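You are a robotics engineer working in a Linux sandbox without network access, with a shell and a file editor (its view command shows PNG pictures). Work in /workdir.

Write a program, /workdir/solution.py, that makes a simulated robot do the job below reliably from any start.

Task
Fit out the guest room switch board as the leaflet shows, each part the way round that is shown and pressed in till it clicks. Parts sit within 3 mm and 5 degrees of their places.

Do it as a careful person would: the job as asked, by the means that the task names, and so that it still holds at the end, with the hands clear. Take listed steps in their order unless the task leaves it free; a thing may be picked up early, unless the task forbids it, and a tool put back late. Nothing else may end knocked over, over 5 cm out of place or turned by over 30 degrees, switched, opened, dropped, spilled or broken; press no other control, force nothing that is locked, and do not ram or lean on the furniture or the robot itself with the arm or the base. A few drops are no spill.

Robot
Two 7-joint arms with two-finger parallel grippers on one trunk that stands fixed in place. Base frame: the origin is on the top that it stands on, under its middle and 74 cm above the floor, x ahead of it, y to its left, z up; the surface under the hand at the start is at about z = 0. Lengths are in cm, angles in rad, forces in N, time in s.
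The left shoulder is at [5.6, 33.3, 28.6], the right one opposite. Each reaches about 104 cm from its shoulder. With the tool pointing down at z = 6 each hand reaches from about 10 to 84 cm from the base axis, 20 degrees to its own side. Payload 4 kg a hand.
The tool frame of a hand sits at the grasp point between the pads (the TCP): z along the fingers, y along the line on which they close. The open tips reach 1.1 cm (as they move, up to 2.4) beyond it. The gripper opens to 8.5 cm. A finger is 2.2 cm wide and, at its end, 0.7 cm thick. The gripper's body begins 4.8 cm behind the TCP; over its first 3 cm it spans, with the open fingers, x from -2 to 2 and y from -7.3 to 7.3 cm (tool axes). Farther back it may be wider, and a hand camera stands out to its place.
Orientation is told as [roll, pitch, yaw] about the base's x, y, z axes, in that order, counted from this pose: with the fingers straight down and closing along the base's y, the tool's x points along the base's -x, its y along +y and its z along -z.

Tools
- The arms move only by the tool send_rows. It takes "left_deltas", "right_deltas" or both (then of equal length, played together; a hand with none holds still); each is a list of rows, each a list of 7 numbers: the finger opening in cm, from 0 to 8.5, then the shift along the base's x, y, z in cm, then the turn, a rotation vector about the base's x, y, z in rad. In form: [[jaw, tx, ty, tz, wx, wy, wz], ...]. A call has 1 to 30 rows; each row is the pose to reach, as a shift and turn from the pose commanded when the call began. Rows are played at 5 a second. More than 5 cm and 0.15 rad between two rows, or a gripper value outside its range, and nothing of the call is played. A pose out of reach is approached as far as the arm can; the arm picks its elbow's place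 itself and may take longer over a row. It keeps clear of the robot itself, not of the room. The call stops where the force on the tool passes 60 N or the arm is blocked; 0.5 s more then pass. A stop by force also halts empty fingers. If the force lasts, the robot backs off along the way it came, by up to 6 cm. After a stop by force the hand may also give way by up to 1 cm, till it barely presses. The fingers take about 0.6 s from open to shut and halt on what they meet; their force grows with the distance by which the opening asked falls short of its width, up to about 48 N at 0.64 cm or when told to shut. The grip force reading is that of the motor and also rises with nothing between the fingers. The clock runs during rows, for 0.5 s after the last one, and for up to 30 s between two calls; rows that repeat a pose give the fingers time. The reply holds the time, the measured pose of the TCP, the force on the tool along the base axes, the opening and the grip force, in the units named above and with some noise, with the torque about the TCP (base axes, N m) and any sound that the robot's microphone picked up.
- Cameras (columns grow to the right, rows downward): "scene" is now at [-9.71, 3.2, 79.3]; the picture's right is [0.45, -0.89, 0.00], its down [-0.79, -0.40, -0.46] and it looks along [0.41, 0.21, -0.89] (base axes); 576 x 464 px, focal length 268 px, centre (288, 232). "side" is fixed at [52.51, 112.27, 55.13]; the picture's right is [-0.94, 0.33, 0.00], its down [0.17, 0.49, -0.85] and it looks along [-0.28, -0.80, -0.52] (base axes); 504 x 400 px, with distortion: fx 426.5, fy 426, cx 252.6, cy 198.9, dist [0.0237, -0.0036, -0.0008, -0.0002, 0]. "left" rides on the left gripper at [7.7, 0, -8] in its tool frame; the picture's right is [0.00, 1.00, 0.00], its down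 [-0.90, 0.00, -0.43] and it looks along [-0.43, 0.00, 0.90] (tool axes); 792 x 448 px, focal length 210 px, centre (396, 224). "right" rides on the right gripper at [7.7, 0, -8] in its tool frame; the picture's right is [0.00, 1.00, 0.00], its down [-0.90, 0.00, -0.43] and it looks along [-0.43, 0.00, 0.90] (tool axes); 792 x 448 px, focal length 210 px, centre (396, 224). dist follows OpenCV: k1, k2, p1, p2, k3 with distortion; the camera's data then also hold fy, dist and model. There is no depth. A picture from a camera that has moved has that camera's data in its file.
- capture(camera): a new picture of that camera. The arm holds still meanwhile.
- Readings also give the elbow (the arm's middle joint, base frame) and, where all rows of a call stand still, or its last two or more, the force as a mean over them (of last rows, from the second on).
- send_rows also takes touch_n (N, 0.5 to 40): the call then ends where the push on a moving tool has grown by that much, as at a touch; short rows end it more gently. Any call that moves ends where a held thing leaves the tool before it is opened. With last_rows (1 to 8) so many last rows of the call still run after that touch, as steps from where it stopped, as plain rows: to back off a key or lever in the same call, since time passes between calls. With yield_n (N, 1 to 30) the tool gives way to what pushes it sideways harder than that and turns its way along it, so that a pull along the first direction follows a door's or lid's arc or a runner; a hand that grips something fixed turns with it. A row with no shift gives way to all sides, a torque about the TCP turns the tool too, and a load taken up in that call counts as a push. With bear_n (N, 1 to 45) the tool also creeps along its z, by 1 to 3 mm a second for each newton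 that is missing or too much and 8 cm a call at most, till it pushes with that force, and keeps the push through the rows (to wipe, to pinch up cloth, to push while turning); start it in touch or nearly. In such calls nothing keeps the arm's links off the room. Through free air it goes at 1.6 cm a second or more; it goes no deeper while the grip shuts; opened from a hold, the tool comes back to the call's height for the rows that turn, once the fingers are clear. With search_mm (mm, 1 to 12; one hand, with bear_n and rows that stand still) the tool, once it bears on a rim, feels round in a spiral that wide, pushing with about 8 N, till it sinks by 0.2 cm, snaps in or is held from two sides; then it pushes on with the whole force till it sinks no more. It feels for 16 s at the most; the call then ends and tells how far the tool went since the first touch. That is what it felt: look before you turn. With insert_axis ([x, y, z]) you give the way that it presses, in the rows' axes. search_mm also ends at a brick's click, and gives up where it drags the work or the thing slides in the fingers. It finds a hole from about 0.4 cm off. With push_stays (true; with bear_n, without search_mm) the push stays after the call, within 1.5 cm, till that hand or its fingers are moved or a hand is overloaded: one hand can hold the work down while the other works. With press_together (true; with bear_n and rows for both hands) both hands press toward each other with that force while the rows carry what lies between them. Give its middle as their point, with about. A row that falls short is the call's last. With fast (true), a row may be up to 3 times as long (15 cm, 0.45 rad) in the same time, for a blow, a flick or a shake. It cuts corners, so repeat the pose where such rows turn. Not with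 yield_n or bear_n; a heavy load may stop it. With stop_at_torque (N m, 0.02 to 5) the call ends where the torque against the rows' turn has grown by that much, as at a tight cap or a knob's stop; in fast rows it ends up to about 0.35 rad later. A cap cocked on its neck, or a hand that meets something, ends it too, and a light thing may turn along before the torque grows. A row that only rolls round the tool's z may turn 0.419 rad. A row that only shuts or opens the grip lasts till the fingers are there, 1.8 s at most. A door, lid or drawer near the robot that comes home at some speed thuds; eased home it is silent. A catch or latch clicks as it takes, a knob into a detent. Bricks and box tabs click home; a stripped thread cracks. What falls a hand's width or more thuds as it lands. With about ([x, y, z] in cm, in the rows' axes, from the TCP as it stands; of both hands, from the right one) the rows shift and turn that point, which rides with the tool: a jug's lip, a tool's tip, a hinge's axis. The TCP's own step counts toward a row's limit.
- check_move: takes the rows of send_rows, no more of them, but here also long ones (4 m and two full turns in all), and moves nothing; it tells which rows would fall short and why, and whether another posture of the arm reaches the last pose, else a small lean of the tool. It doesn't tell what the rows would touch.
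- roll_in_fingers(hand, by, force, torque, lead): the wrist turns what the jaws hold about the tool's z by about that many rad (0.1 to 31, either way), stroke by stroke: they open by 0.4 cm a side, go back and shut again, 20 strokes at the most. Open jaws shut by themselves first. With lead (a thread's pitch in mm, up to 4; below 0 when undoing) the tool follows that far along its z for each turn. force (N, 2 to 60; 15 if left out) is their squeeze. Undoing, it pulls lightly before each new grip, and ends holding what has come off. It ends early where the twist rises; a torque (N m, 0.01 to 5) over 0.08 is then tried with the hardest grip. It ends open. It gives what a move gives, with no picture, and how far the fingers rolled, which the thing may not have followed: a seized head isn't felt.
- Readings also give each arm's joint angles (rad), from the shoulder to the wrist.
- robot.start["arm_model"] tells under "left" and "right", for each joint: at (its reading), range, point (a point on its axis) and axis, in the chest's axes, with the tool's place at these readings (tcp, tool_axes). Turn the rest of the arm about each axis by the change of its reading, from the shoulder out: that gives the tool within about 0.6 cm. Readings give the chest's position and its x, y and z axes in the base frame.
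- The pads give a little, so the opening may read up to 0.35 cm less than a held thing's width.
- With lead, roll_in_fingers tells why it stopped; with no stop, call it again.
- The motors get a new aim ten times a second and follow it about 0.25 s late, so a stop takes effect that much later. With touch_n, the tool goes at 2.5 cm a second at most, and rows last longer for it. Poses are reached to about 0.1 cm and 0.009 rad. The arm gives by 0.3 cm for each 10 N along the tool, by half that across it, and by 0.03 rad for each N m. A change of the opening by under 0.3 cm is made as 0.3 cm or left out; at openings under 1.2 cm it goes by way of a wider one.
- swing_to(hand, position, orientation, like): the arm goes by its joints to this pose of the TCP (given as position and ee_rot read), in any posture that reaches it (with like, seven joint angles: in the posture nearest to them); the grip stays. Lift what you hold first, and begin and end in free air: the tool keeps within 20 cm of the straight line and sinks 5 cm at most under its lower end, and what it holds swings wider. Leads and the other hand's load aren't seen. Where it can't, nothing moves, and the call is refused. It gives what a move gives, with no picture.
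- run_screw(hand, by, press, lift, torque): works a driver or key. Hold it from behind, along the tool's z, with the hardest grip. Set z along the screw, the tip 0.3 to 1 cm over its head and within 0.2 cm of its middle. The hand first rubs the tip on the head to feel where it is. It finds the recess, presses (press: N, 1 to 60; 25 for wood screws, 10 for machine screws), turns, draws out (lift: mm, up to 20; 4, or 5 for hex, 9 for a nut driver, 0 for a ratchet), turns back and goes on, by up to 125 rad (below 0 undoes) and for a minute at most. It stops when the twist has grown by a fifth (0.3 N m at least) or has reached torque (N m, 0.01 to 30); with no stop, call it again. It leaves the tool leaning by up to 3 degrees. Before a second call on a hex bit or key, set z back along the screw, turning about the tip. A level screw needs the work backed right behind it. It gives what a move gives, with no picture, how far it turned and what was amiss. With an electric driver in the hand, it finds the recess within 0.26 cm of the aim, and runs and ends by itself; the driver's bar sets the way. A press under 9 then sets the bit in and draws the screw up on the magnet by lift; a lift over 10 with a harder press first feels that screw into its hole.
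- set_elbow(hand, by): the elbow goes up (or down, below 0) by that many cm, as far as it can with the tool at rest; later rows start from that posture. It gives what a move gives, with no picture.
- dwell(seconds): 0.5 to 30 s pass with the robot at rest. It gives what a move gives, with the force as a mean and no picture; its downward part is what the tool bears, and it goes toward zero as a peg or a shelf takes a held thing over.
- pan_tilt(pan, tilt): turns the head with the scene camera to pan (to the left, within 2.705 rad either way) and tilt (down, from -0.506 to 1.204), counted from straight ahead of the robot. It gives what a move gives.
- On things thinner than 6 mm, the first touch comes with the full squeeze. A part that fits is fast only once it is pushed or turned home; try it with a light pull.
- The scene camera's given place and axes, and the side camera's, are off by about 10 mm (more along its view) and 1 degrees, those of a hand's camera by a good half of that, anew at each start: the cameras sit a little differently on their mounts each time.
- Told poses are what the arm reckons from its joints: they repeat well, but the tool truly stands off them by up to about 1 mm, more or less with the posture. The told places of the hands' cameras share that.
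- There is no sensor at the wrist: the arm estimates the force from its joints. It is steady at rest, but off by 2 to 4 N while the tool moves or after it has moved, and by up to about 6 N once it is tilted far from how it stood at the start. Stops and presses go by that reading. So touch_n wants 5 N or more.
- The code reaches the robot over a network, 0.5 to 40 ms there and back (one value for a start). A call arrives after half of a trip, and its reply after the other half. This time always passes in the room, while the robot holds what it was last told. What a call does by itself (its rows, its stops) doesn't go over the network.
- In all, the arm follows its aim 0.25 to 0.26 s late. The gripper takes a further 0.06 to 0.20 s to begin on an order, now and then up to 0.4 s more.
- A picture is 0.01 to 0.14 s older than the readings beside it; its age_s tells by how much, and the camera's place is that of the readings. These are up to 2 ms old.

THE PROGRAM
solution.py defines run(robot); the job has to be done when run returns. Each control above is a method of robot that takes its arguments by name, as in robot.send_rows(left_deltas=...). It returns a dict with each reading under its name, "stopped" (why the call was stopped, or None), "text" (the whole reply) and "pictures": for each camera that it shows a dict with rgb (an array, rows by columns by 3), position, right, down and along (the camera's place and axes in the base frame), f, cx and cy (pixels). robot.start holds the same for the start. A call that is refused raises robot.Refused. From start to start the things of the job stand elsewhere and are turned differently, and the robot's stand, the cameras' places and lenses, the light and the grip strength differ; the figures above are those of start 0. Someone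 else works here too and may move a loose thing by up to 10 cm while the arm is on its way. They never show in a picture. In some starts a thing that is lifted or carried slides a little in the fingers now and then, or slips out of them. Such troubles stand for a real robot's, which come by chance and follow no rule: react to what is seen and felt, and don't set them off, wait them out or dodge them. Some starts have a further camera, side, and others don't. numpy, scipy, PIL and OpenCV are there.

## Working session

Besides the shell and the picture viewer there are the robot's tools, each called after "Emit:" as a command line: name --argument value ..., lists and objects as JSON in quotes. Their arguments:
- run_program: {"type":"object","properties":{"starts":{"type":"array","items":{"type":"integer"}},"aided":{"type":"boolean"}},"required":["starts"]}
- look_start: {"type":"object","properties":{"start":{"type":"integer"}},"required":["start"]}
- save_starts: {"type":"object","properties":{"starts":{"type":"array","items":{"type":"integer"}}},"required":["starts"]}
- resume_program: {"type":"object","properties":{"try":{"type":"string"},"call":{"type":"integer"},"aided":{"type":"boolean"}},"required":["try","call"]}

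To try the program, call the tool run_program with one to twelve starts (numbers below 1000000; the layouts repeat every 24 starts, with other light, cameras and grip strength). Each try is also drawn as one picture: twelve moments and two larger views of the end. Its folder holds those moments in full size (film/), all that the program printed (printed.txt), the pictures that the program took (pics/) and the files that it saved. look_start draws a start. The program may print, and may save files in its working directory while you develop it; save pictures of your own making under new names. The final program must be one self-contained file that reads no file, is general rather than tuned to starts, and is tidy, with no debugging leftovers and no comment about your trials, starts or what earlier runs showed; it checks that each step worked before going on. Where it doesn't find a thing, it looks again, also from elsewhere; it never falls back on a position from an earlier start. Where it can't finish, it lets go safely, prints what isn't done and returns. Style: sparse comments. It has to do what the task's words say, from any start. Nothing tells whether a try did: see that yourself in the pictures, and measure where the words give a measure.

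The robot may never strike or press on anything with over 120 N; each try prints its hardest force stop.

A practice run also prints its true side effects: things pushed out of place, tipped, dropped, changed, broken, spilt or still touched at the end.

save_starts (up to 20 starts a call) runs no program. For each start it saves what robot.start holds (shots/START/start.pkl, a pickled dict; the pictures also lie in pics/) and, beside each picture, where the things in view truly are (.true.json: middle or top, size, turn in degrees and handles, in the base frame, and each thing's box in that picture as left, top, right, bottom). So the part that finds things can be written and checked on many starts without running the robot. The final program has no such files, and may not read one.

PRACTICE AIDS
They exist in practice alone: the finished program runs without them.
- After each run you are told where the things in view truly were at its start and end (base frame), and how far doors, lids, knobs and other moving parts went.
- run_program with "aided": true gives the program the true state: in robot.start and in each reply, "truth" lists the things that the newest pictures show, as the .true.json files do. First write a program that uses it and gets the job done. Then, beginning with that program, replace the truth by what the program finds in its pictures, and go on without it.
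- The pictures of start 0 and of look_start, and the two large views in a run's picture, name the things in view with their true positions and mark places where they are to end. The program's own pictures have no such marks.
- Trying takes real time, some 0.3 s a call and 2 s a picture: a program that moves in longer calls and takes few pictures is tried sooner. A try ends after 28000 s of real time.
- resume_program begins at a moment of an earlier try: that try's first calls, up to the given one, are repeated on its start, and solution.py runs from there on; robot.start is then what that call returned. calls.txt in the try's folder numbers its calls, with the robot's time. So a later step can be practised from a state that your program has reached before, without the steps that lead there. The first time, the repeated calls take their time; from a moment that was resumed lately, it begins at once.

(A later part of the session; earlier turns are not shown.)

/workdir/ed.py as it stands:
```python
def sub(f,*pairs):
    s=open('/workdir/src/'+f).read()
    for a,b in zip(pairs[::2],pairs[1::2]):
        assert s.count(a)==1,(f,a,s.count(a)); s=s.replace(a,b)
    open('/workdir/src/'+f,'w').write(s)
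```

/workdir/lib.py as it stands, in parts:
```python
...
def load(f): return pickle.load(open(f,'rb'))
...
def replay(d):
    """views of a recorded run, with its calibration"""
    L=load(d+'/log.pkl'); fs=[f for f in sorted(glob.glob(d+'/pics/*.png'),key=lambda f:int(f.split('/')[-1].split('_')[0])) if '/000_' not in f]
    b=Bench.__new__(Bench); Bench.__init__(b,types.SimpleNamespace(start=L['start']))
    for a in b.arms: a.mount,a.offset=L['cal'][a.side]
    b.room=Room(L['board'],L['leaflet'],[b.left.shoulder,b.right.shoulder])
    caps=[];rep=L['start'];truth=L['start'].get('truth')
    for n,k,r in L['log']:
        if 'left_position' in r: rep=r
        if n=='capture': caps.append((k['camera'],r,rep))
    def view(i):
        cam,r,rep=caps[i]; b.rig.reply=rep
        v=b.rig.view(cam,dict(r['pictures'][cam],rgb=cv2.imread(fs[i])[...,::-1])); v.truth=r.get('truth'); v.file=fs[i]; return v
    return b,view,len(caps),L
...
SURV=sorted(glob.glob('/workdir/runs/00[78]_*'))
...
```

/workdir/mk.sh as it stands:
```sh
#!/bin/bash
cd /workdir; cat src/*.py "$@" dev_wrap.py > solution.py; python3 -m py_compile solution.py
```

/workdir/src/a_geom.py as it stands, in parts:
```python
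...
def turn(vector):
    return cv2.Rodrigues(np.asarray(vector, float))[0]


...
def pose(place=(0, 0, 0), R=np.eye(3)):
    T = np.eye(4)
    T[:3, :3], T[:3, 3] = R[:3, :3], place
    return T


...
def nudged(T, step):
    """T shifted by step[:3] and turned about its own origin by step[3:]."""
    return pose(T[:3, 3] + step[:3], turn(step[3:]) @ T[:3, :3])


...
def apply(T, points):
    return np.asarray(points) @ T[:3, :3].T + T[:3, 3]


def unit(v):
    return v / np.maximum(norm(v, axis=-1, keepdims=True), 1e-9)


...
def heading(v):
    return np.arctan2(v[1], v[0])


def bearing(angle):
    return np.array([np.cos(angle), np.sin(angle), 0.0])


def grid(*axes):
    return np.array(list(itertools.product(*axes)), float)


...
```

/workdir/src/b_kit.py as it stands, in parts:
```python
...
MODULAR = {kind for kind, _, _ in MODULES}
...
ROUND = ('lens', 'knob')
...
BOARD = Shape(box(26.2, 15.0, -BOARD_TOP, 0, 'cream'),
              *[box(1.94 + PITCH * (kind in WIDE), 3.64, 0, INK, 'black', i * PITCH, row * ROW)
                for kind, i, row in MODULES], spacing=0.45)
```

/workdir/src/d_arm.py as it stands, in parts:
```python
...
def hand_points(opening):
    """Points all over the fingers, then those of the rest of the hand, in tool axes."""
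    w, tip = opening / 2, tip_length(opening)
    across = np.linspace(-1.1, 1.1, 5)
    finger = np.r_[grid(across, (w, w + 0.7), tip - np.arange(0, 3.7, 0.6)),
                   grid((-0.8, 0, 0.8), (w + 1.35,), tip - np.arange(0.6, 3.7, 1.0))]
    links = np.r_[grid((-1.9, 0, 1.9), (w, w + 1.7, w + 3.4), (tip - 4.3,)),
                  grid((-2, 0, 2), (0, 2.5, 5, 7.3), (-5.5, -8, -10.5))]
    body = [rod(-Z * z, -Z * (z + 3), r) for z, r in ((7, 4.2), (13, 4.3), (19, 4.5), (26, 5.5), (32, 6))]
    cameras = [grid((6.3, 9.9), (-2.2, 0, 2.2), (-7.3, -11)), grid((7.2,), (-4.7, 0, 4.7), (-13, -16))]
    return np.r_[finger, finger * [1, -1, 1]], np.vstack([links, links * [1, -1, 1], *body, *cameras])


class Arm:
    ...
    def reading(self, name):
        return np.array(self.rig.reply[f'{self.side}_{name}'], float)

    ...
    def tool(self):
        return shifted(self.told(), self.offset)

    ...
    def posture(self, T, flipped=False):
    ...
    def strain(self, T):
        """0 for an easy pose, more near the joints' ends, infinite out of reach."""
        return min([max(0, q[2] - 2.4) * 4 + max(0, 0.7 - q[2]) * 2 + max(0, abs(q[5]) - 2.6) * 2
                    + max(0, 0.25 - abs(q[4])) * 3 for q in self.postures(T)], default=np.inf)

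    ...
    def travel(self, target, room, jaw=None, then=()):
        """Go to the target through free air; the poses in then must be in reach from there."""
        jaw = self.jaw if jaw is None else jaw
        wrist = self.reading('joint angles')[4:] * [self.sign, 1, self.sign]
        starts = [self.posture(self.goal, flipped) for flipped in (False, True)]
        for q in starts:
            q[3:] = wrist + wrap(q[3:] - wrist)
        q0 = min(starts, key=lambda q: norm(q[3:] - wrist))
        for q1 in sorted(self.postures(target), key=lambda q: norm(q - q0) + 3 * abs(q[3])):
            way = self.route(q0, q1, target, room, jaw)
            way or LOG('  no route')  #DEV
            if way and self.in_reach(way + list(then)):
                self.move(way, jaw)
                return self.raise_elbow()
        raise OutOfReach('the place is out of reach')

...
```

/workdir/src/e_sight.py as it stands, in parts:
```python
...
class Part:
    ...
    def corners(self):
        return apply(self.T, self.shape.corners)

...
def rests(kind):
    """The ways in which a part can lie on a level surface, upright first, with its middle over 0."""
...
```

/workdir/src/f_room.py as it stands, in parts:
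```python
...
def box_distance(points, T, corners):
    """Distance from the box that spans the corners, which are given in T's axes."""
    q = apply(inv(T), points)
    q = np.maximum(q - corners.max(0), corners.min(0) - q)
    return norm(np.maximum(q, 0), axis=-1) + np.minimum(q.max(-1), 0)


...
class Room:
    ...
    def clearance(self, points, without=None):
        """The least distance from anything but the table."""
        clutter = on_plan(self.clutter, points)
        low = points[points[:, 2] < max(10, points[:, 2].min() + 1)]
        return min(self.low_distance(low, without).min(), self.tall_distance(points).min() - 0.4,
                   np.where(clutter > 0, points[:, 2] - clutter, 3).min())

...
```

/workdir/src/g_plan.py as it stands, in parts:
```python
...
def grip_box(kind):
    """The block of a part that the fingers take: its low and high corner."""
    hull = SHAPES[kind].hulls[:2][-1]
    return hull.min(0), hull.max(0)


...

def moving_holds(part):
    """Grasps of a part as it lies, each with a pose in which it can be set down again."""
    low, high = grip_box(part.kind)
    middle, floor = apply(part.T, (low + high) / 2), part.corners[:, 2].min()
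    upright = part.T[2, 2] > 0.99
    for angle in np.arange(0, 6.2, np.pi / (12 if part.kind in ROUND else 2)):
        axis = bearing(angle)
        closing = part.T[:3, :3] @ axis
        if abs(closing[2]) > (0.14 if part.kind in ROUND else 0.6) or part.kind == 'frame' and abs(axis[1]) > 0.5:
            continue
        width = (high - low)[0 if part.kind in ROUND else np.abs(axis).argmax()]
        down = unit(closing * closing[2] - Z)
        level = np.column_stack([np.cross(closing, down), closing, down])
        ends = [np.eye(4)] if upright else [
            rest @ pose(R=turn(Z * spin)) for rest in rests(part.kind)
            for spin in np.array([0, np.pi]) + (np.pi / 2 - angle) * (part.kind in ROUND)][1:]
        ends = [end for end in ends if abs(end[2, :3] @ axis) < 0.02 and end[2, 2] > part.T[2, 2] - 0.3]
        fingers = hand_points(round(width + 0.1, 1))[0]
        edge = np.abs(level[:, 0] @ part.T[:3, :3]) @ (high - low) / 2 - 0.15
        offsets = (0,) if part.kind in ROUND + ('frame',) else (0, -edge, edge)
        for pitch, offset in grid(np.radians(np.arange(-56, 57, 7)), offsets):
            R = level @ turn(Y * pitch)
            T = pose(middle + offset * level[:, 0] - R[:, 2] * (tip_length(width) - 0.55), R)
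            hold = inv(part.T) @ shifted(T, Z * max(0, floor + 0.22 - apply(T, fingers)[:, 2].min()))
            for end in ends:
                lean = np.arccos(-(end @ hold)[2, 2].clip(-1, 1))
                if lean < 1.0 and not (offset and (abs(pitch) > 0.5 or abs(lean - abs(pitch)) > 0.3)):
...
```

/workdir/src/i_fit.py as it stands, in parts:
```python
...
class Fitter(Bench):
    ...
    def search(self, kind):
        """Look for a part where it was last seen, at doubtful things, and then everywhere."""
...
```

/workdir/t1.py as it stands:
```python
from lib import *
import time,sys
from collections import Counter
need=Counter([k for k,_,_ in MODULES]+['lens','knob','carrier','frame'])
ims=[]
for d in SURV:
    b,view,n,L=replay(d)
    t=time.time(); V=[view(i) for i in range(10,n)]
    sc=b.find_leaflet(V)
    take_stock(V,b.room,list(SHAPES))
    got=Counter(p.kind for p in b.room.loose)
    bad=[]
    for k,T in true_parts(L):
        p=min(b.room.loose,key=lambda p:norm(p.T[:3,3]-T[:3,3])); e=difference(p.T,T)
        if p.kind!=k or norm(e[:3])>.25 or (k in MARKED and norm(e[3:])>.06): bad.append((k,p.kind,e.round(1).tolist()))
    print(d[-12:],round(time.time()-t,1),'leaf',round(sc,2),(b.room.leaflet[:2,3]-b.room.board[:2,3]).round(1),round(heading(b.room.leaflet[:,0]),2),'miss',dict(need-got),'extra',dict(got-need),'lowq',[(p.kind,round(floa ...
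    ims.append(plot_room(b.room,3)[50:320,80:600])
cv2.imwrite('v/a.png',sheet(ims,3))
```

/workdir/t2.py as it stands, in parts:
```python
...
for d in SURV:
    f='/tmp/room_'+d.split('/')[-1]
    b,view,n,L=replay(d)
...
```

```bash
cd /workdir && cat > t0.py <<'E'
from lib import *
for d in (SURV[1],SURV[4]):
    b,view,n,L=replay(d)
    r=b.room; r.leaflet,r.bare,r.clutter,P=load('/tmp/room_'+d.split('/')[-1])
    r.loose=[Part(k,T) for k,T,q in P if k not in MODULAR]; r.fitted=[Part(k,r.board@S) for k,S in Fitter(b.rig.robot).steps[:15]]
    p=[p for p in r.loose if p.kind=='carrier'][0]
    print(r.board[:3,3],p.middle,'y',p.T[:3,1],'z',p.T[:3,2],'gap',box_distance(p.corners,r.board,BOARD.hulls[0]).min())
    seen=set()
    for c,h,w,e in sorted(moving_holds(p),key=lambda h:h[0]):
        if h.tobytes() in seen: continue
        seen.add(h.tobytes()); T=p.T@h; f,hd=hand_points(round(w+.7,1))
        if r.clearance(apply(T,f),p)>-.25 and len(seen)<60: print(round(c,2),T[:3,2],'f',r.clearance(apply(T,f),p).round(2),'h',r.clearance(apply(T,hd),p).round(2),[round(float(a.strain(T)),1) for a in b.arms])
E
python3 t0.py | head -50
```

```text
[25.046 16.991  3.8  ] [30.139  2.175  0.725] y [ 0.58  -0.815  0.   ] z [-0.815 -0.58   0.   ] gap 0.11898994005586694
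[29.942 31.975  3.8  ] [17.53  32.392  0.725] y [ 0.996 -0.094  0.   ] z [-0.094 -0.996  0.   ] gap 3.3339478014224717
1.24 [ 0.063  0.666 -0.743] f 1.67 h 0.05 [inf, 0.0]
1.24 [ 0.063  0.666 -0.743] f 1.67 h 0.05 [inf, inf]
1.24 [ 0.071  0.751 -0.656] f 1.68 h -0.01 [inf, 0.0]
1.24 [ 0.071  0.751 -0.656] f 1.68 h -0.01 [0.1, inf]
1.29 [ 0.054  0.571 -0.819] f 1.66 h -0.28 [inf, 0.4]
1.29 [ 0.054  0.571 -0.819] f 1.66 h -0.28 [inf, 0.6]
1.31 [ 0.078  0.825 -0.559] f 1.69 h -0.03 [inf, 0.0]
1.31 [ 0.078  0.825 -0.559] f 1.69 h -0.03 [0.0, inf]
2.0 [-0.  0. -1.] f 1.64 h -1.86 [inf, 0.0]
2.0 [-0.  0. -1.] f 1.64 h -1.86 [inf, inf]
2.03 [-0.011 -0.121 -0.993] f 1.61 h -0.94 [inf, 0.2]
2.03 [ 0.011  0.121 -0.993] f 1.65 h -0.93 [inf, 0.0]
2.03 [ 0.011  0.121 -0.993] f 1.65 h -0.93 [inf, inf]
2.03 [-0.011 -0.121 -0.993] f 1.61 h -0.94 [inf, inf]
2.12 [-0.023 -0.241 -0.97 ] f 1.58 h -0.96 [inf, inf]
2.12 [ 0.023  0.241 -0.97 ] f 1.65 h -0.96 [inf, 0.0]
2.12 [ 0.023  0.241 -0.97 ] f 1.65 h -0.96 [inf, inf]
2.12 [-0.023 -0.241 -0.97 ] f 1.58 h -0.96 [inf, inf]
2.27 [-0.034 -0.357 -0.934] f 1.54 h -0.89 [inf, inf]
2.27 [ 0.034  0.357 -0.934] f 1.65 h -0.9 [inf, 0.0]
2.27 [ 0.034  0.357 -0.934] f 1.65 h -0.9 [inf, inf]
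2.27 [-0.034 -0.357 -0.934] f 1.54 h -0.89 [inf, inf]
2.48 [-0.044 -0.467 -0.883] f 1.52 h -0.64 [inf, inf]
2.48 [ 0.044  0.467 -0.883] f 1.66 h -0.66 [inf, 0.3]
2.48 [ 0.044  0.467 -0.883] f 1.66 h -0.66 [inf, 0.5]
2.48 [-0.044 -0.467 -0.883] f 1.52 h -0.64 [inf, inf]
2.75 [-0.054 -0.571 -0.819] f 1.49 h -0.47 [inf, inf]
2.75 [-0.054 -0.571 -0.819] f 1.49 h -0.47 [inf, inf]
3.0 [-0.  0. -1.] f 1.69 h -1.84 [inf, 0.0]
3.0 [-0.  0. -1.] f 1.6 h -1.85 [inf, 0.0]
3.0 [-0.  0. -1.] f 1.6 h -1.85 [inf, inf]
3.0 [-0.  0. -1.] f 1.69 h -1.84 [inf, inf]
3.03 [-0.011 -0.121 -0.993] f 1.66 h -0.94 [inf, 0.1]
3.03 [-0.011 -0.121 -0.993] f 1.57 h -0.96 [inf, 0.2]
3.03 [ 0.011  0.121 -0.993] f 1.69 h -0.96 [inf, 0.0]
3.03 [ 0.011  0.121 -0.993] f 1.6 h -0.95 [inf, 0.0]
3.03 [ 0.011  0.121 -0.993] f 1.6 h -0.95 [inf, inf]
3.03 [ 0.011  0.121 -0.993] f 1.69 h -0.96 [inf, inf]
3.03 [-0.011 -0.121 -0.993] f 1.57 h -0.96 [inf, inf]
3.03 [-0.011 -0.121 -0.993] f 1.66 h -0.94 [inf, inf]
3.07 [-0.063 -0.666 -0.743] f 1.47 h -0.69 [inf, inf]
3.07 [-0.063 -0.666 -0.743] f 1.47 h -0.69 [inf, inf]
3.12 [-0.023 -0.241 -0.97 ] f 1.62 h -0.96 [inf, inf]
3.12 [-0.023 -0.241 -0.97 ] f 1.53 h -0.95 [inf, inf]
3.12 [ 0.023  0.241 -0.97 ] f 1.69 h -0.96 [inf, 0.0]
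3.12 [ 0.023  0.241 -0.97 ] f 1.61 h -0.96 [inf, 0.0]
3.12 [ 0.023  0.241 -0.97 ] f 1.61 h -0.96 [inf, inf]
3.12 [ 0.023  0.241 -0.97 ] f 1.69 h -0.96 [inf, inf]
```

```bash
cd /workdir && python3 - <<'E'
from ed import sub
s=open('src/g_plan.py').read()
a=s.index('def moving_holds('); b=s.index('        fingers = hand_points(round(width + 0.1, 1))[0]')
s=s[:a]+'''def moving_holds(part):
    """Grasps of a part as it lies, each with a pose in which it can be set down again."""
    is_round, floor = part.kind in ROUND, part.corners[:, 2].min()
    axes = [bearing(angle) for angle in np.arange(0, 6.2, np.pi / (12 if is_round else 2))]
    for axis in {'frame': axes[::2], 'carrier': axes + [Z, -Z]}.get(part.kind, axes):
        closing = part.T[:3, :3] @ axis
        if abs(closing[2]) > (0.14 if is_round else 0.6):
            continue
        low, high = (part.shape.low, part.shape.high) if axis[2] else grip_box(part.kind)
        middle, width = apply(part.T, (low + high) / 2), (high - low)[np.abs(axis).argmax()]
        down = unit(closing * closing[2] - Z)
        level = np.column_stack([np.cross(closing, down), closing, down])
        spins = np.array([0, np.pi]) + (np.pi / 2 - heading(axis)) * is_round
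        ends = [np.eye(4)] + [rest @ pose(R=turn(Z * spin)) for rest in rests(part.kind)[1:] for spin in spins]
        ends = [end for end in ends if abs(end[2, :3] @ axis) < 0.02 and end[2, 2] > part.T[2, 2] - 0.3]
'''+s[b:]
open('src/g_plan.py','w').write(s)
sub('g_plan.py',"(high - low) / 2 - 0.15","(high - low) / 2 + 0.2")
sub('d_arm.py','''    links = np.r_[grid((-1.9, 0, 1.9), (w, w + 1.7, w + 3.4), (tip - 4.3,)),
                  grid((-2, 0, 2), (0, 2.5, 5, 7.3), (-5.5, -8, -10.5))]
''','''    knuckle, crank = np.array([w + 3.2, tip - 4.8]), np.array([6.25 + 0.2 * w, -6 - 0.5 * w])
    outline = [(w + 1.9, tip - 3.9), knuckle, (knuckle + crank) / 2, crank, crank - [0, 1.2]]
    links = np.r_[[(x, *point) for x in (-1.4, 0, 1.4) for point in outline],
                  grid((-2, 0, 2), (w, w + 1.3), (tip - 4.2,)), grid((-2, 0, 2), (0, 2.5), (-5.5,))]
''')
E
python3 t2.py | grep -o -E 'NONE|ca:[^ ]*'; ./mk.sh
```

```text
ca:r42/48m(5.0):l14
ca:l0/0m(6.2):l42/48m(4.7):r7
ca:l0/0m(4.9):l35/55m(4.8):r0
ca:l0/0m(4.6):l49/41m(4.8):l14
ca:r7/7m(5.3):l35/55m(5.0):l14
ca:l49/41m(4.9):l14
ca:l42/48m(4.6):r0
ca:l0/0m(4.7):l42/48m(4.9):l14
ca:l42/48m(4.6):r0
ca:r0/0m(5.0):r49/41m(5.0):l14
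```

Emit:
run_program --starts '[0,1,8,15]'

```text
start 0: the program ran to its end; ended at 986 s after 741 calls; force stops 0; side effects: none; picture: runs/010_start0/film.png
truly, at the start (base frame, cm): neon indicator middle [53.8, 54.8, 1.2], turned 61.0 degrees; rocker switch middle [24.0, 60.7, 1.4], turned -168.0 degrees; rocker switch middle [15.0, 39.7, 1.4], turned 124.0 degrees; rocker switch middle [30.1, 60.8, 1.4], turned -7.0 degrees; rocker switch middle [14.4, 26.9, 1.4], turned -19.0 degrees; rocker switch middle [33.6, 49.5, 1.4], turned -22.0 degrees; rocker switch middle [34.0, 55.5, 1.4], turned 94.0 degrees; rocker switch middle [50.1, 66.8, 1.4], turned 111.0 degrees; rocker switch middle [21.7, 43.4, 1.4], turned 152.0 degrees; grey fuse holder middle [44.2, 20.0, 1.4], turned 101.0 degrees; fan regulator middle [11.8, 16.8, 1.8], turned -156.0 degrees; blue chime switch middle [14.8, 48.9, 1.4], turned -150.0 degrees; three-pin outlet middle [40.5, 48.0, 1.4], turned 16.0 degrees; black aerial outlet middle [24.0, 74.8, 1.4], turned -124.0 degrees; three-pin outlet middle [41.0, 39.7, 1.4], turned 18.0 degrees; brown fan knob middle [19.2, 3.5, 0.7], turned 99.0 degrees
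truly, at the end (base frame, cm): neon indicator middle [33.6, 31.8, 3.8], turned 90.0 degrees; rocker switch middle [33.6, 12.2, 3.4], turned -90.0 degrees; rocker switch middle [33.6, 29.3, 3.4], turned -90.0 degrees; rocker switch middle [33.6, 19.5, 3.4], turned -90.0 degrees; rocker switch middle [33.6, 24.4, 3.4], turned -90.0 degrees; rocker switch middle [33.6, 17.1, 3.5], turned -90.0 degrees; rocker switch middle [33.6, 14.6, 3.4], turned -90.0 degrees; rocker switch middle [33.6, 22.0, 3.4], turned -90.0 degrees; rocker switch middle [33.6, 26.9, 3.4], turned -90.0 degrees; grey fuse holder middle [26.5, 31.8, 3.4], turned -90.0 degrees; fan regulator middle [26.4, 28.1, 3.8], turned -90.0 degrees; blue chime switch middle [26.4, 24.4, 3.4], turned -90.0 degrees; three-pin outlet middle [26.4, 13.4, 3.4], turned -90.0 degrees; black aerial outlet middle [26.4, 17.1, 3.4], turned 90.0 degrees; three-pin outlet middle [26.4, 20.8, 3.4], turned -90.0 degrees; brown fan knob middle [19.2, 3.5, 0.7], turned 99.0 degrees
Stopped: the carrier could not be fitted. Not fitted: carrier, lens, knob, frame.

start 1: the program ran to its end; ended at 895 s after 698 calls; force stops 0; side effects: none; picture: runs/010_start1/film.png
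truly, at the start (base frame, cm): neon indicator middle [15.3, 69.8, 1.2], turned 19.0 degrees; rocker switch middle [33.2, 56.6, 1.4], turned 108.0 degrees; rocker switch middle [27.5, 65.1, 1.4], turned -83.0 degrees; rocker switch middle [23.9, 49.2, 1.4], turned -70.0 degrees; rocker switch middle [35.7, 50.8, 1.4], turned 138.0 degrees; rocker switch middle [7.5, 47.2, 1.4], turned -105.0 degrees; rocker switch middle [40.6, 59.2, 1.4], turned -84.0 degrees; rocker switch middle [44.2, 63.9, 1.4], turned -90.0 degrees; rocker switch middle [42.1, 50.4, 1.4], turned -34.0 degrees; grey fuse holder middle [34.7, 65.5, 1.4], turned 171.0 degrees; fan regulator middle [43.3, 33.8, 1.8], turned 90.0 degrees; blue chime switch middle [20.4, 62.8, 1.4], turned -178.0 degrees; three-pin outlet middle [47.4, 41.3, 1.4], turned -176.0 degrees; black aerial outlet middle [15.9, 39.4, 1.4], turned -94.0 degrees; three-pin outlet middle [16.7, 30.4, 1.4], turned -39.0 degrees; brown fan knob middle [43.3, 24.3, 0.7], turned -7.0 degrees
truly, at the end (base frame, cm): neon indicator middle [33.7, 41.8, 3.7], turned 90.0 degrees; rocker switch middle [33.7, 34.4, 3.4], turned -90.0 degrees; rocker switch middle [33.6, 29.5, 3.4], turned -90.0 degrees; rocker switch middle [33.7, 36.9, 3.4], turned -90.0 degrees; rocker switch middle [33.7, 27.1, 3.4], turned -90.0 degrees; rocker switch middle [33.7, 39.3, 3.4], turned -90.0 degrees; rocker switch middle [33.6, 24.6, 3.4], turned -90.0 degrees; rocker switch middle [33.6, 22.2, 3.4], turned -90.0 degrees; rocker switch middle [33.7, 32.0, 3.4], turned -90.0 degrees; grey fuse holder middle [26.5, 41.8, 3.4], turned 90.0 degrees; fan regulator middle [26.4, 38.1, 3.8], turned -90.0 degrees; blue chime switch middle [26.4,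 34.4, 3.4], turned -90.0 degrees; three-pin outlet middle [26.4, 23.4, 3.4], turned -90.0 degrees; black aerial outlet middle [26.4, 27.1, 3.4], turned 90.0 degrees; three-pin outlet middle [26.4, 30.8, 3.4], turned -90.0 degrees; brown fan knob middle [43.3, 24.3, 0.7], turned -7.0 degrees
Stopped: the carrier could not be fitted. Not fitted: carrier, lens, knob, frame.

start 8: the program ran to its end; ended at 841 s after 554 calls; force stops 0; side effects: none; picture: runs/010_start8/film.png
truly, at the start (base frame, cm): neon indicator middle [20.2, 56.7, 1.2], turned -19.0 degrees; rocker switch middle [33.1, 59.0, 1.4], turned -134.0 degrees; rocker switch middle [15.0, 38.6, 1.4], turned -6.0 degrees; rocker switch middle [24.2, 42.1, 1.4], turned 92.0 degrees; rocker switch middle [40.2, 60.3, 1.4], turned 74.0 degrees; rocker switch middle [38.8, 41.5, 1.4], turned 120.0 degrees; rocker switch middle [52.6, 68.4, 1.4], turned -7.0 degrees; rocker switch middle [43.5, 25.2, 1.4], turned 70.0 degrees; rocker switch middle [14.4, 28.9, 1.4], turned -29.0 degrees; grey fuse holder middle [35.2, 52.9, 1.4], turned -118.0 degrees; fan regulator middle [40.0, 6.7, 1.8], turned 173.0 degrees; blue chime switch middle [26.5, 51.0, 1.4], turned -161.0 degrees; three-pin outlet middle [45.9, 33.2, 1.4], turned 148.0 degrees; black aerial outlet middle [50.4, 55.8, 1.4], turned -179.0 degrees; three-pin outlet middle [46.7, 18.2, 1.4], turned 84.0 degrees; brown fan knob middle [19.7, 13.2, 0.7], turned 47.0 degrees
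truly, at the end (base frame, cm): neon indicator middle [20.2, 56.7, 1.2], turned -19.0 degrees; rocker switch middle [33.6, 19.5, 3.4], turned -90.0 degrees; rocker switch middle [33.6, 29.3, 3.4], turned -90.0 degrees; rocker switch middle [33.6, 26.9, 3.4], turned -90.0 degrees; rocker switch middle [33.6, 17.1, 3.4], turned -90.0 degrees; rocker switch middle [33.6, 14.6, 3.4], turned -90.0 degrees; rocker switch middle [33.6, 22.0, 3.4], turned -90.0 degrees; rocker switch middle [33.6, 12.2, 3.4], turned -90.0 degrees; rocker switch middle [33.6, 24.4, 3.4], turned -90.0 degrees; grey fuse holder middle [35.2, 52.9, 1.4], turned -118.0 degrees; fan regulator middle [40.0, 6.7, 1.8], turned 173.0 degrees; blue chime switch middle [26.5, 51.0, 1.4], turned -161.0 degrees; three-pin outlet middle [45.9, 33.2, 1.4], turned 148.0 degrees; black aerial outlet middle [50.4, 55.8, 1.4], turned -179.0 degrees; three-pin outlet middle [46.7, 18.2, 1.4], turned 84.0 degrees; brown fan knob middle [19.7, 13.2, 0.7], turned 47.0 degrees
Stopped: the neon could not be fitted. Not fitted: neon, outlet, outlet, fuse holder, regulator, aerial, chime, carrier, lens, knob, frame.

start 15: the program ran to its end; ended at 995 s after 751 calls; force stops 0; side effects: none; picture: runs/010_start15/film.png
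truly, at the start (base frame, cm): neon indicator middle [41.9, 75.8, 1.2], turned 164.0 degrees; rocker switch middle [36.2, 54.0, 1.4], turned -168.0 degrees; rocker switch middle [-1.2, 59.2, 1.4], turned 85.0 degrees; rocker switch middle [34.2, 61.2, 1.4], turned -96.0 degrees; rocker switch middle [44.3, 64.1, 1.4], turned 180.0 degrees; rocker switch middle [48.7, 79.9, 1.4], turned 11.0 degrees; rocker switch middle [20.1, 87.7, 1.4], turned -93.0 degrees; rocker switch middle [41.9, 56.7, 1.4], turned 146.0 degrees; rocker switch middle [8.1, 62.4, 1.4], turned 13.0 degrees; grey fuse holder middle [19.1, 72.4, 1.4], turned 169.0 degrees; fan regulator middle [24.5, 60.5, 1.8], turned 88.0 degrees; blue chime switch middle [23.7, 78.0, 1.4], turned 92.0 degrees; three-pin outlet middle [34.9, 69.2, 1.4], turned 68.0 degrees; black aerial outlet middle [5.4, 43.2, 1.4], turned 56.0 degrees; three-pin outlet middle [38.0, 34.9, 1.4], turned 8.0 degrees; brown fan knob middle [12.2, 43.8, 0.7], turned -68.0 degrees
truly, at the end (base frame, cm): neon indicator middle [28.6, 46.8, 3.7], turned 90.0 degrees; rocker switch middle [28.6, 34.5, 3.4], turned -90.0 degrees; rocker switch middle [28.6, 44.3, 3.4], turned -90.0 degrees; rocker switch middle [28.6, 29.6, 3.4], turned -90.0 degrees; rocker switch middle [28.6, 32.1, 3.4], turned -90.0 degrees; rocker switch middle [28.6, 41.9, 3.4], turned -90.0 degrees; rocker switch middle [28.6, 39.4, 3.4], turned -90.0 degrees; rocker switch middle [28.6, 27.2, 3.4], turned -90.0 degrees; rocker switch middle [28.6, 37.0, 3.4], turned -90.0 degrees; grey fuse holder middle [21.4, 46.8, 3.4], turned 90.0 degrees; fan regulator middle [21.4, 43.1, 3.8], turned -90.0 degrees; blue chime switch middle [23.7, 78.0, 1.4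], turned 92.0 degrees; three-pin outlet middle [21.4, 28.4, 3.4], turned -90.0 degrees; black aerial outlet middle [5.4, 43.2, 1.4], turned 56.0 degrees; three-pin outlet middle [21.4, 35.8, 3.4], turned -90.0 degrees; brown fan knob middle [12.2, 43.8, 0.7], turned -68.0 degrees
regulator: the place is out of reach; trying again
Stopped: the aerial could not be fitted. Not fitted: aerial, chime, carrier, lens, knob, frame.
```

```bash
cd /workdir
for s in 0 1 8 15; do echo == $s; grep -E 'PLAN|hover|gone|new|search' runs/010_start$s/dev.txt | tail -7 | cut -c1-150; tail -1 runs/010_start$s/dev.txt; done; grep -h -E 'push' runs/010_start{1,15}/dev.txt | cut -d']' -f2- | tr -d ' ' | cut -c1-200
```

```text
== 0
[703 p156 926s]   new carrier [38.28  5.04  0.73] [-1.  0.  0.] 0.808
[703 p156 926s] PLAN carrier right [12. 15.] cost 4.634 at [38.28  5.04  0.73] tilt [42. 48.] jaw 4.54
[706 p157 931s]   hover [0. 0. 0. 0. 0. 0.] q 0
[706 p157 931s] search carrier [38.28  5.04  0.73]
[720 p160 953s]   new carrier [38.29  5.03  0.73] [-1.  0.  0.] 0.727
[720 p160 953s] PLAN carrier right [12. 15.] cost 4.634 at [38.29  5.03  0.73] tilt [42. 48.] jaw 4.54
[723 p161 957s]   hover [0. 0. 0. 0. 0. 0.] q 0
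[741 p164 986s] real 866.976 cpu 52.024
== 1
[659 p146 832s]   new carrier [39.   53.97  0.73] [-1.  0.  0.] 0.842
[659 p146 832s] PLAN carrier left [30. 58.] cost 4.815 at [39.   53.97  0.73] tilt [42. 48.] jaw 4.54
[663 p147 842s]   hover [0. 0. 0. 0. 0. 0.] q 0
[663 p147 842s] search carrier [39.   53.97  0.73]
[678 p150 861s]   new carrier [39.   53.99  0.73] [-1.  0.  0.] 0.842
[678 p150 861s] PLAN carrier left [30. 58.] cost 4.815 at [39.   53.99  0.73] tilt [42. 48.] jaw 4.54
[682 p151 870s]   hover [0. 0. 0. 0. 0. 0.] q 0
[698 p154 895s] real 801.034 cpu 43.025
== 8
[509 p109 766s]   new neon [20.17 56.72  1.15] [-0.99  0.    0.13] 0.819
[509 p109 766s] PLAN neon left [37. 43.] cost 4.174 at [20.17 56.72  1.15] tilt [42. 40.] jaw 5.86
[516 p110 778s]   hover [0. 0. 0. 0. 0. 0.] q 0
[516 p110 778s] search neon [20.17 56.72  1.15]
[529 p113 802s]   new neon [20.14 56.71  1.15] [-0.99  0.    0.13] 0.815
[529 p113 802s] PLAN neon left [37. 43.] cost 4.174 at [20.14 56.71  1.15] tilt [42. 40.] jaw 5.86
[536 p114 814s]   hover [0. 0. 0. 0. 0. 0.] q 0
[554 p117 841s] real 709.647 cpu 41.376
== 15
[718 p157 947s]   new aerial [ 5.42 43.09  1.72] [0. 0. 1.] 0.831
[718 p157 947s] PLAN aerial left direct cost 2.778 at [ 5.42 43.09  1.72] tilt [42. 42.] jaw 5.86
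[722 p158 955s]   hover [0. 0. 0. 0. 0. 0.] q 0
[722 p158 955s] search aerial [ 5.42 43.09  1.72]
[732 p161 966s]   new aerial [ 5.4  43.1   1.72] [0. 0. 1.] 0.804
[732 p161 966s] PLAN aerial left direct cost 2.778 at [ 5.4  43.1   1.72] tilt [42. 42.] jaw 5.86
[735 p162 972s]   hover [0. 0. 0. 0. 0. 0.] q 0
[751 p165 995s] real 896.173 cpu 67.588
pushTrue[(1.66,0),(1.25,3),(0.95,4),(0.55,8),(0.49,14),(0.15,17),(0.01,22)]side[-0.0.02][-4.63.5]
pushTrue[(1.62,0),(1.24,2),(0.89,4),(0.54,9),(0.33,14),(0.0,12)]side[-0.0.08][-2.4.9]
pushTrue[(1.61,0),(1.3,0),(1.11,8),(0.56,9),(0.52,15),(0.5,23),(-0.02,24)]side[0.030.08][-2.99.2]
pushTrue[(1.63,-1),(1.26,0),(1.0,5),(0.5,12),(0.34,15),(0.33,23),(-0.05,28)]side[0.030.05][-5.23.8]
pushTrue[(1.64,-1),(1.29,2),(1.11,9),(0.54,11),(0.54,14),(0.39,17),(0.38,25),(-0.07,32)]side[0.0.02][-7.14.]
pushTrue[(1.63,0),(1.23,3),(0.87,3),(0.56,9),(0.29,14),(0.02,12)]side[0.020.03][-2.35.3]
pushTrue[(1.64,0),(1.21,0),(0.93,5),(0.49,9),(0.46,13),(-0.05,14)]side[0.020.02][-1.73.2]
pushTrue[(1.67,0),(1.29,2),(0.94,4),(0.56,9),(0.43,18),(-0.04,18)]side[-0.0.03][-3.72.3]
pushTrue[(1.64,0),(1.26,1),(1.06,8),(0.54,8),(0.49,13),(0.39,18),(0.38,23),(-0.09,25)]side[-0.010.03][-5.13.2]
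pushTrue[(1.69,0),(1.24,-1),(0.71,-3),(0.34,-3),(0.17,2),(0.15,13),(0.03,22)]side[-0.120.11][-5.2-3.9]
pushTrue[(1.62,0),(1.16,0),(0.73,1),(0.36,1),(0.09,7),(0.07,18),(-0.04,36)]side[-0.020.03][-0.22.1]
pushTrue[(1.61,0),(1.33,1),(1.14,12),(0.55,14),(0.48,18),(0.48,23),(-0.04,27)]side[-0.020.02][-3.80.4]
pushTrue[(1.68,0),(1.21,0),(0.69,0),(0.27,0),(0.08,6),(0.07,12),(-0.04,32)]side[0.010.02][-3.2-0.2]
pushTrue[(1.67,0),(1.27,3),(0.94,4),(0.57,8),(0.35,16),(-0.02,19)]side[0.-0.08][-0.9-5.3]
pushTrue[(1.66,1),(1.27,3),(1.1,10),(0.55,11),(0.46,15),(0.45,21),(-0.02,23)]side[-0.04-0.08][-2.7-4.5]
pushTrue[(1.73,0),(1.27,4),(0.9,5),(0.56,10),(0.19,13),(0.02,16)]side[0.0.08][-0.76.8]
pushTrue[(1.66,1),(1.33,3),(0.89,4),(0.64,12),(0.4,21),(0.03,26)]side[0.03-0.03][0.90.3]
pushTrue[(1.71,0),(1.27,4),(0.81,3),(0.56,10),(0.24,13),(0.06,19)]side[0.010.01][0.20.8]
pushTrue[(1.6,0),(1.27,4),(0.89,4),(0.54,10),(0.46,13),(0.01,16)]side[0.04-0.02][3.7-5.2]
pushTrue[(1.63,0),(1.32,0),(0.96,3),(0.59,9),(0.41,21),(0.01,20)]side[0.040.03][-1.33.2]
pushTrue[(1.6,0),(1.32,3),(0.94,5),(0.59,11),(0.41,20),(0.03,20)]side[0.040.02][0.21.3]
pushTrue[(1.7,0),(1.3,5),(0.87,5),(0.62,10),(0.45,19),(0.02,23)]side[0.080.][0.52.2]
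pushTrue[(1.68,1),(1.32,2),(0.95,3),(0.59,9),(0.41,18),(0.02,23)]side[0.020.05][0.4.]
pushTrue[(1.64,0),(1.27,1),(0.87,3),(0.6,11),(0.36,15),(0.02,20)]side[0.060.04][0.21.5]
pushTrue[(1.6,0),(1.13,0),(0.73,1),(0.32,1),(0.11,4),(0.09,13),(-0.04,23)]side[-0.02-0.01][-1.-13.6]
pushTrue[(1.62,0),(1.17,-1),(0.79,0),(0.28,0),(0.14,9),(0.12,20),(0.01,39)]side[0.-0.02][-0.20.1]
pushTrue[(1.67,0),(1.3,4),(0.86,5),(0.61,10),(0.21,12),(0.05,14)]side[0.040.05][1.22.1]
pushTrue[(1.65,0),(1.18,0),(0.72,0),(0.31,0),(0.17,8),(0.06,22)]side[0.060.02][3.90.9]
```

```bash
cd /workdir && cat > st.py <<'E'
import sys,glob,re,numpy as np
np.set_printoptions(precision=2,suppress=True,linewidth=200)
def rows(key,pat):
    out=[]
    for f in sorted(glob.glob(f'/workdir/runs/{pat}*/dev.txt')):
        for l in open(f):
            h,_,t=l.partition('s]')
            if t.strip().startswith(key): out.append((f.split('/')[-2]+h,[float(x) for x in re.findall(r'-?\d+\.?\d*',t)]))
    return out
if __name__=='__main__':
  for key in sys.argv[2:]:
    R=rows(key,sys.argv[1]); n=max(set(len(r[1]) for r in R),key=[len(r[1]) for r in R].count); A=np.array([r[1] for r in R if len(r[1])==n])
    print(key,len(A)); print(np.percentile(A,(0,5,50,95,100),axis=0))
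E
python3 st.py 010 hover grasped inhand board seated 'set down'; grep -h -E '<|REFU|no route' runs/010_*/dev.txt | cut -d']' -f2- | sed -E 's/[0-9.]+/N/g; s/(N, )+//' | cut -c1-190 | sort | uniq -c | sort -rn | head -14;  grep -h -E 'gone|new' runs/010_*/dev.txt | awk '{print $4,$5}' | sort | uniq -c
```

```text
hover 118
[[-0.08 -0.09  0.    0.    0.   -0.01  0.  ]
 [-0.04 -0.03  0.    0.    0.   -0.01  0.  ]
 [ 0.    0.    0.    0.    0.    0.    0.75]
 [ 0.04  0.07  0.    0.    0.    0.01  0.94]
 [ 0.15  0.13  0.    0.    0.    0.02  0.99]]
grasped 62
[[ 0.02 -0.22  0.   -0.08  0.36]
 [ 0.02 -0.09  0.   -0.06  0.57]
 [ 0.03 -0.01 -0.    0.    0.74]
 [ 0.06  0.1   0.    0.06  0.87]
 [ 0.07  0.17  0.    0.08  0.91]]
inhand 123
[[-0.2  -0.04 -0.56 -0.18 -0.09 -0.12  0.45  0.2 ]
 [-0.08 -0.02 -0.18 -0.03 -0.04 -0.04  0.61  0.25]
 [-0.02  0.01  0.05  0.   -0.01  0.    0.78  0.54]
 [ 0.12  0.05  0.13  0.03  0.04  0.02  0.92  1.28]
 [ 0.39  0.11  0.19  0.07  0.1   0.05  1.    2.81]]
board 51
[[-0.05 -0.04  0.    0.66 -0.08 -0.1  -0.05]
 [-0.03 -0.02  0.    0.74 -0.05 -0.07 -0.05]
 [ 0.    0.    0.    0.99  0.   -0.02  0.  ]
 [ 0.03  0.04 -0.    1.    0.03  0.03  0.03]
 [ 0.05  0.17  0.    1.    0.12  0.04  0.04]]
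seated 51
[[-0.13  0.36]
 [-0.11  0.45]
 [-0.02  0.59]
 [ 0.09  0.74]
 [ 0.11  0.84]]
set down 10
[[-0.04 -0.05 -0.05 -1.   -2.3  -0.9 ]
 [-0.04 -0.04 -0.04 -1.   -1.71  0.05]
 [ 0.03 -0.01  0.01  0.6   0.55  2.85]
 [ 0.06  0.03  0.05  2.67  1.94  5.08]
 [ 0.06  0.03  0.06  3.3   2.3   5.8 ]]
     51     < send_rows heard: snap
     46     < set_elbow left hand out of reach, approached as far as the arm can: row N
     35     < check_move left hand would fall short: row N (row N: joint N, N at its end (N is at the shoulder); short by N cm and N rad; another posture of the arm reaches the last pose)
     35     < check_move left hand would fall short: row N (row N: joint N at its end (N is at the shoulder); short by N cm and N rad; another posture of the arm reaches the last pose)
     15     < check_move right hand would fall short: row N (row N: joint N at its end (N is at the shoulder); short by N cm and N rad; another posture of the arm reaches the last pose)
      9     < set_elbow right hand out of reach, approached as far as the arm can: row N
      2    no route
      1     < check_move right hand would fall short: row N (row N: joint N, N at its end (N is at the shoulder); short by N cm and N rad; another posture of the arm reaches the last pose)
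      1 gone chime
      1 gone neon
      1 gone regulator
     13 new aerial
     25 new carrier
      1 new chime
     15 new neon
      1 new outlet
      2 new regulator
```

```bash
cd /workdir && grep -h -E 'check_move' runs/010_*/dev.txt | sed -E 's/.*joint ([0-9, ]+) at its end.*short by ([0-9.]+) cm and ([0-9.]+).*/\1 : \2 \3/' | awk -F: '{a[$1]=a[$1] "|" $2} END{for(k in a) print k, substr(a[k],1,300)}'; cat > t0.py <<'E'
from lib import *
seen=set()
for s in (0,1,8,15):
  b,view,n,L=replay(f'runs/010_start{s}')
  for i,(n,k,r) in enumerate(L['log']):
    if 'left_position' in r: b.rig.reply=r
    if n=='check_move' and 'fall short' in r['text']:
        a=b.left if 'left_deltas' in k else b.right
        rows=np.array(k[a.side+'_deltas']); import re
        j=int(re.search(r'\(row (\d+)',r['text'])[1]); key=(s,*a.tool[:3,3].round(-1))
        if key in seen: continue
        seen.add(key)
        f=lambda q: ' '.join(f'{x:.1f}' for x in q)
        print(s,i,a.side[0],re.search(r'joint ([\d, ]+)',r['text'])[1],f'{j}/{len(rows)}','J',f(a.reading('joint angles')),'| q0',f(a.posture(a.tool)[2:]),'| at',f(a.posture(nudged(a.tool,rows[j-1,1:]))[2:]),'| end',f(a.posture(nudged(a.tool,rows[-1,1:]))[2:]))
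E
python3 t0.py | head -32
```

```text
5, 7  | 0.1 0.105| 0.6 1.134
4, 7  | 1.0 2.635| 1.3 2.688| 1.9 3.56
4  | 0.3 3.124| 2.7 2.653| 5.1 5.323| 5.1 5.323| 5.1 5.323| 0.8 5.306| 0.3 2.199| 1.9 2.566| 1.6 3.421| 0.3 2.932| 0.3 2.932| 0.3 2.932| 0.3 2.932| 0.3 2.932| 0.3 2.932| 0.3 2.932| 0.3 2.932| 0.3 2.932| 0.3 2.932| 0.3 2.932| 0.3 2.932| 0.3 2.932
6, 7  | 0.5 0.454| 0.6 0.681| 0.2 0.681| 0.1 0.681| 0.1 0.681| 0.2 0.681| 0.1 0.681| 0.1 0.681| 0.2 0.663| 0.2 0.663| 0.2 0.681| 0.2 0.681| 0.1 0.681| 0.2 0.681| 0.1 0.977| 0.4 0.436| 0.9 1.309| 0.6 0.384| 0.2 0.873| 1.6 2.95| 3.1 3.316| 1.9 2.915| 3.1 3.316| 1.9 2.915| 3.1 3.316| 1.7 3.264| 1.9 2.915| 1.
7  | 0.0 0.489| 0.0 0.489| 0.0 0.489| 0.0 0.489| 0.0 0.489| 0.1 0.489| 0.0 0.489| 0.1 0.489| 0.1 0.489| 0.0 0.489| 0.0 0.489| 0.1 0.489| 0.0 0.489| 0.1 0.506| 0.0 0.559| 0.2 1.379| 0.3 0.332| 0.0 0.436
0 219 l 4, 7  11/14 J -0.1 0.2 1.5 2.2 -0.2 1.0 -1.6 | q0 2.1 0.0 0.9 -1.9 | at 2.3 0.3 0.7 0.1 | end 2.4 0.5 0.5 0.2
0 302 l 5, 7  18/27 J -0.0 0.7 0.6 2.3 -2.5 0.2 -1.3 | q0 2.3 2.1 0.3 0.5 | at 2.0 -0.9 0.8 0.9 | end 1.9 -1.2 1.0 2.8
0 505 r 7  13/17 J 0.9 0.7 -0.4 1.6 0.7 1.0 1.0 | q0 1.6 -0.4 0.9 -1.2 | at 1.8 0.3 0.7 1.2 | end 1.9 0.5 0.6 1.8
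0 731 r 7  16/21 J 1.2 0.8 -0.0 1.1 0.1 1.2 1.4 | q0 1.1 -0.1 1.2 -1.4 | at 1.5 0.2 0.8 1.6 | end 1.6 0.3 0.6 2.4
1 356 l 6, 7  8/10 J -0.5 0.3 0.2 2.4 -0.4 0.7 -0.5 | q0 2.4 -0.3 0.6 -0.6 | at 2.0 0.5 0.8 0.8 | end 2.1 0.6 0.6 0.8
1 367 l 4  7/9 J 0.1 0.6 -0.3 2.0 0.8 0.8 0.6 | q0 2.0 0.6 0.7 0.8 | at 2.4 -0.4 0.7 -0.5 | end 2.4 -0.6 0.5 -0.4
1 458 l 6, 7  10/14 J -0.4 0.5 0.6 2.1 -0.9 0.8 -1.0 | q0 2.1 -0.6 0.6 -1.3 | at 2.1 0.3 0.7 0.7 | end 2.1 0.6 0.6 1.3
1 689 l 6, 7  13/18 J 0.4 0.1 0.4 2.4 -0.1 0.6 -2.5 | q0 2.4 -0.1 0.6 -2.5 | at 2.3 0.3 0.8 -0.1 | end 2.3 0.4 0.9 0.8
8 74 l 6, 7  12/19 J -0.5 0.1 0.9 2.2 -0.1 0.9 -1.5 | q0 2.1 -0.0 0.9 -1.6 | at 2.1 0.0 0.7 0.7 | end 2.1 0.0 0.5 1.7
8 77 l 6, 7  9/11 J -0.8 0.2 0.6 2.2 -0.2 0.7 0.3 | q0 2.2 -0.0 0.7 0.0 | at 2.0 -0.0 0.6 1.7 | end 2.1 -0.0 0.5 1.7
8 229 l 4  8/10 J -0.7 0.5 0.3 2.4 -0.6 0.6 -0.2 | q0 2.4 -0.4 0.6 -0.3 | at 2.2 0.4 0.8 0.7 | end 2.2 0.5 0.6 0.5
8 268 l 4  10/15 J 0.5 0.6 -0.3 2.1 0.7 1.0 0.3 | q0 2.2 0.6 0.9 0.4 | at 2.2 -0.4 0.9 -0.1 | end 2.3 -1.0 0.7 -0.0
8 289 l 4  11/16 J -1.6 0.3 -0.7 2.3 0.4 0.6 2.1 | q0 2.3 0.1 0.5 2.5 | at 2.3 -0.6 0.8 0.4 | end 2.3 -1.0 0.7 -0.0
8 543 l 6, 7  14/17 J 0.4 0.1 -0.1 2.3 0.0 0.6 -2.6 | q0 2.3 -0.0 0.6 -2.6 | at 2.2 0.3 0.9 0.2 | end 2.1 0.3 1.0 0.6
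15 76 l 4, 7  9/13 J -0.7 0.6 0.1 2.0 -0.6 0.6 -1.3 | q0 2.0 -0.5 0.6 -1.4 | at 2.3 0.2 0.7 0.3 | end 2.4 0.5 0.5 0.6
15 116 l 6, 7  9/14 J -0.1 0.4 -0.7 2.4 0.7 0.7 0.4 | q0 2.4 0.4 0.6 0.8 | at 2.1 -0.4 0.5 -1.0 | end 2.0 -0.9 0.4 -1.4
15 263 l 7  14/18 J -0.8 0.8 0.5 1.4 -0.8 1.2 -1.1 | q0 1.4 -0.4 1.0 -1.3 | at 1.6 0.3 0.7 1.4 | end 1.7 0.4 0.6 2.0
15 270 l 7  15/22 J -0.8 0.6 -0.1 1.7 0.6 0.7 1.8 | q0 1.7 0.5 0.6 1.9 | at 1.5 0.1 0.9 -1.0 | end 1.4 0.0 0.8 -2.0
15 341 r 6, 7  13/21 J 1.0 0.1 1.2 2.2 -0.1 0.9 -1.4 | q0 2.1 0.0 0.9 1.6 | at 1.6 0.1 1.0 -0.9 | end 1.3 0.1 1.0 -2.2
15 344 r 7  11/13 J 0.5 0.3 0.7 2.2 -0.3 0.7 0.3 | q0 2.2 -0.0 0.7 0.0 | at 1.3 0.1 1.1 -2.2 | end 1.4 0.1 1.0 -2.2
15 383 l 7  12/16 J -0.9 0.6 0.3 1.8 -0.6 1.0 -1.0 | q0 1.7 -0.5 0.9 -1.2 | at 1.9 0.3 0.6 1.2 | end 2.0 0.6 0.5 1.8
15 417 l 4  10/15 J 0.7 0.5 -0.4 2.4 0.6 0.9 -0.0 | q0 2.4 0.4 0.8 0.2 | at 2.0 -0.2 0.8 -0.9 | end 2.0 -0.5 0.6 -1.1
15 420 l 6, 7  9/11 J 0.1 0.2 -0.2 2.2 0.1 0.7 -0.1 | q0 2.2 -0.0 0.7 0.0 | at 1.9 -0.4 0.7 -1.2 | end 2.0 -0.5 0.6 -1.1
15 458 l 6, 7  13/20 J -0.4 0.5 0.4 2.1 -0.4 0.6 -2.1 | q0 2.1 -0.0 0.6 -2.4 | at 2.2 0.6 0.5 0.1 | end 2.3 1.3 0.3 0.7
15 742 l 4  13/17 J -0.0 0.1 0.3 2.4 -0.2 0.7 -2.2 | q0 2.4 -0.1 0.7 -2.2 | at 2.5 0.3 0.8 0.2 | end 2.5 0.5 0.8 0.8
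```

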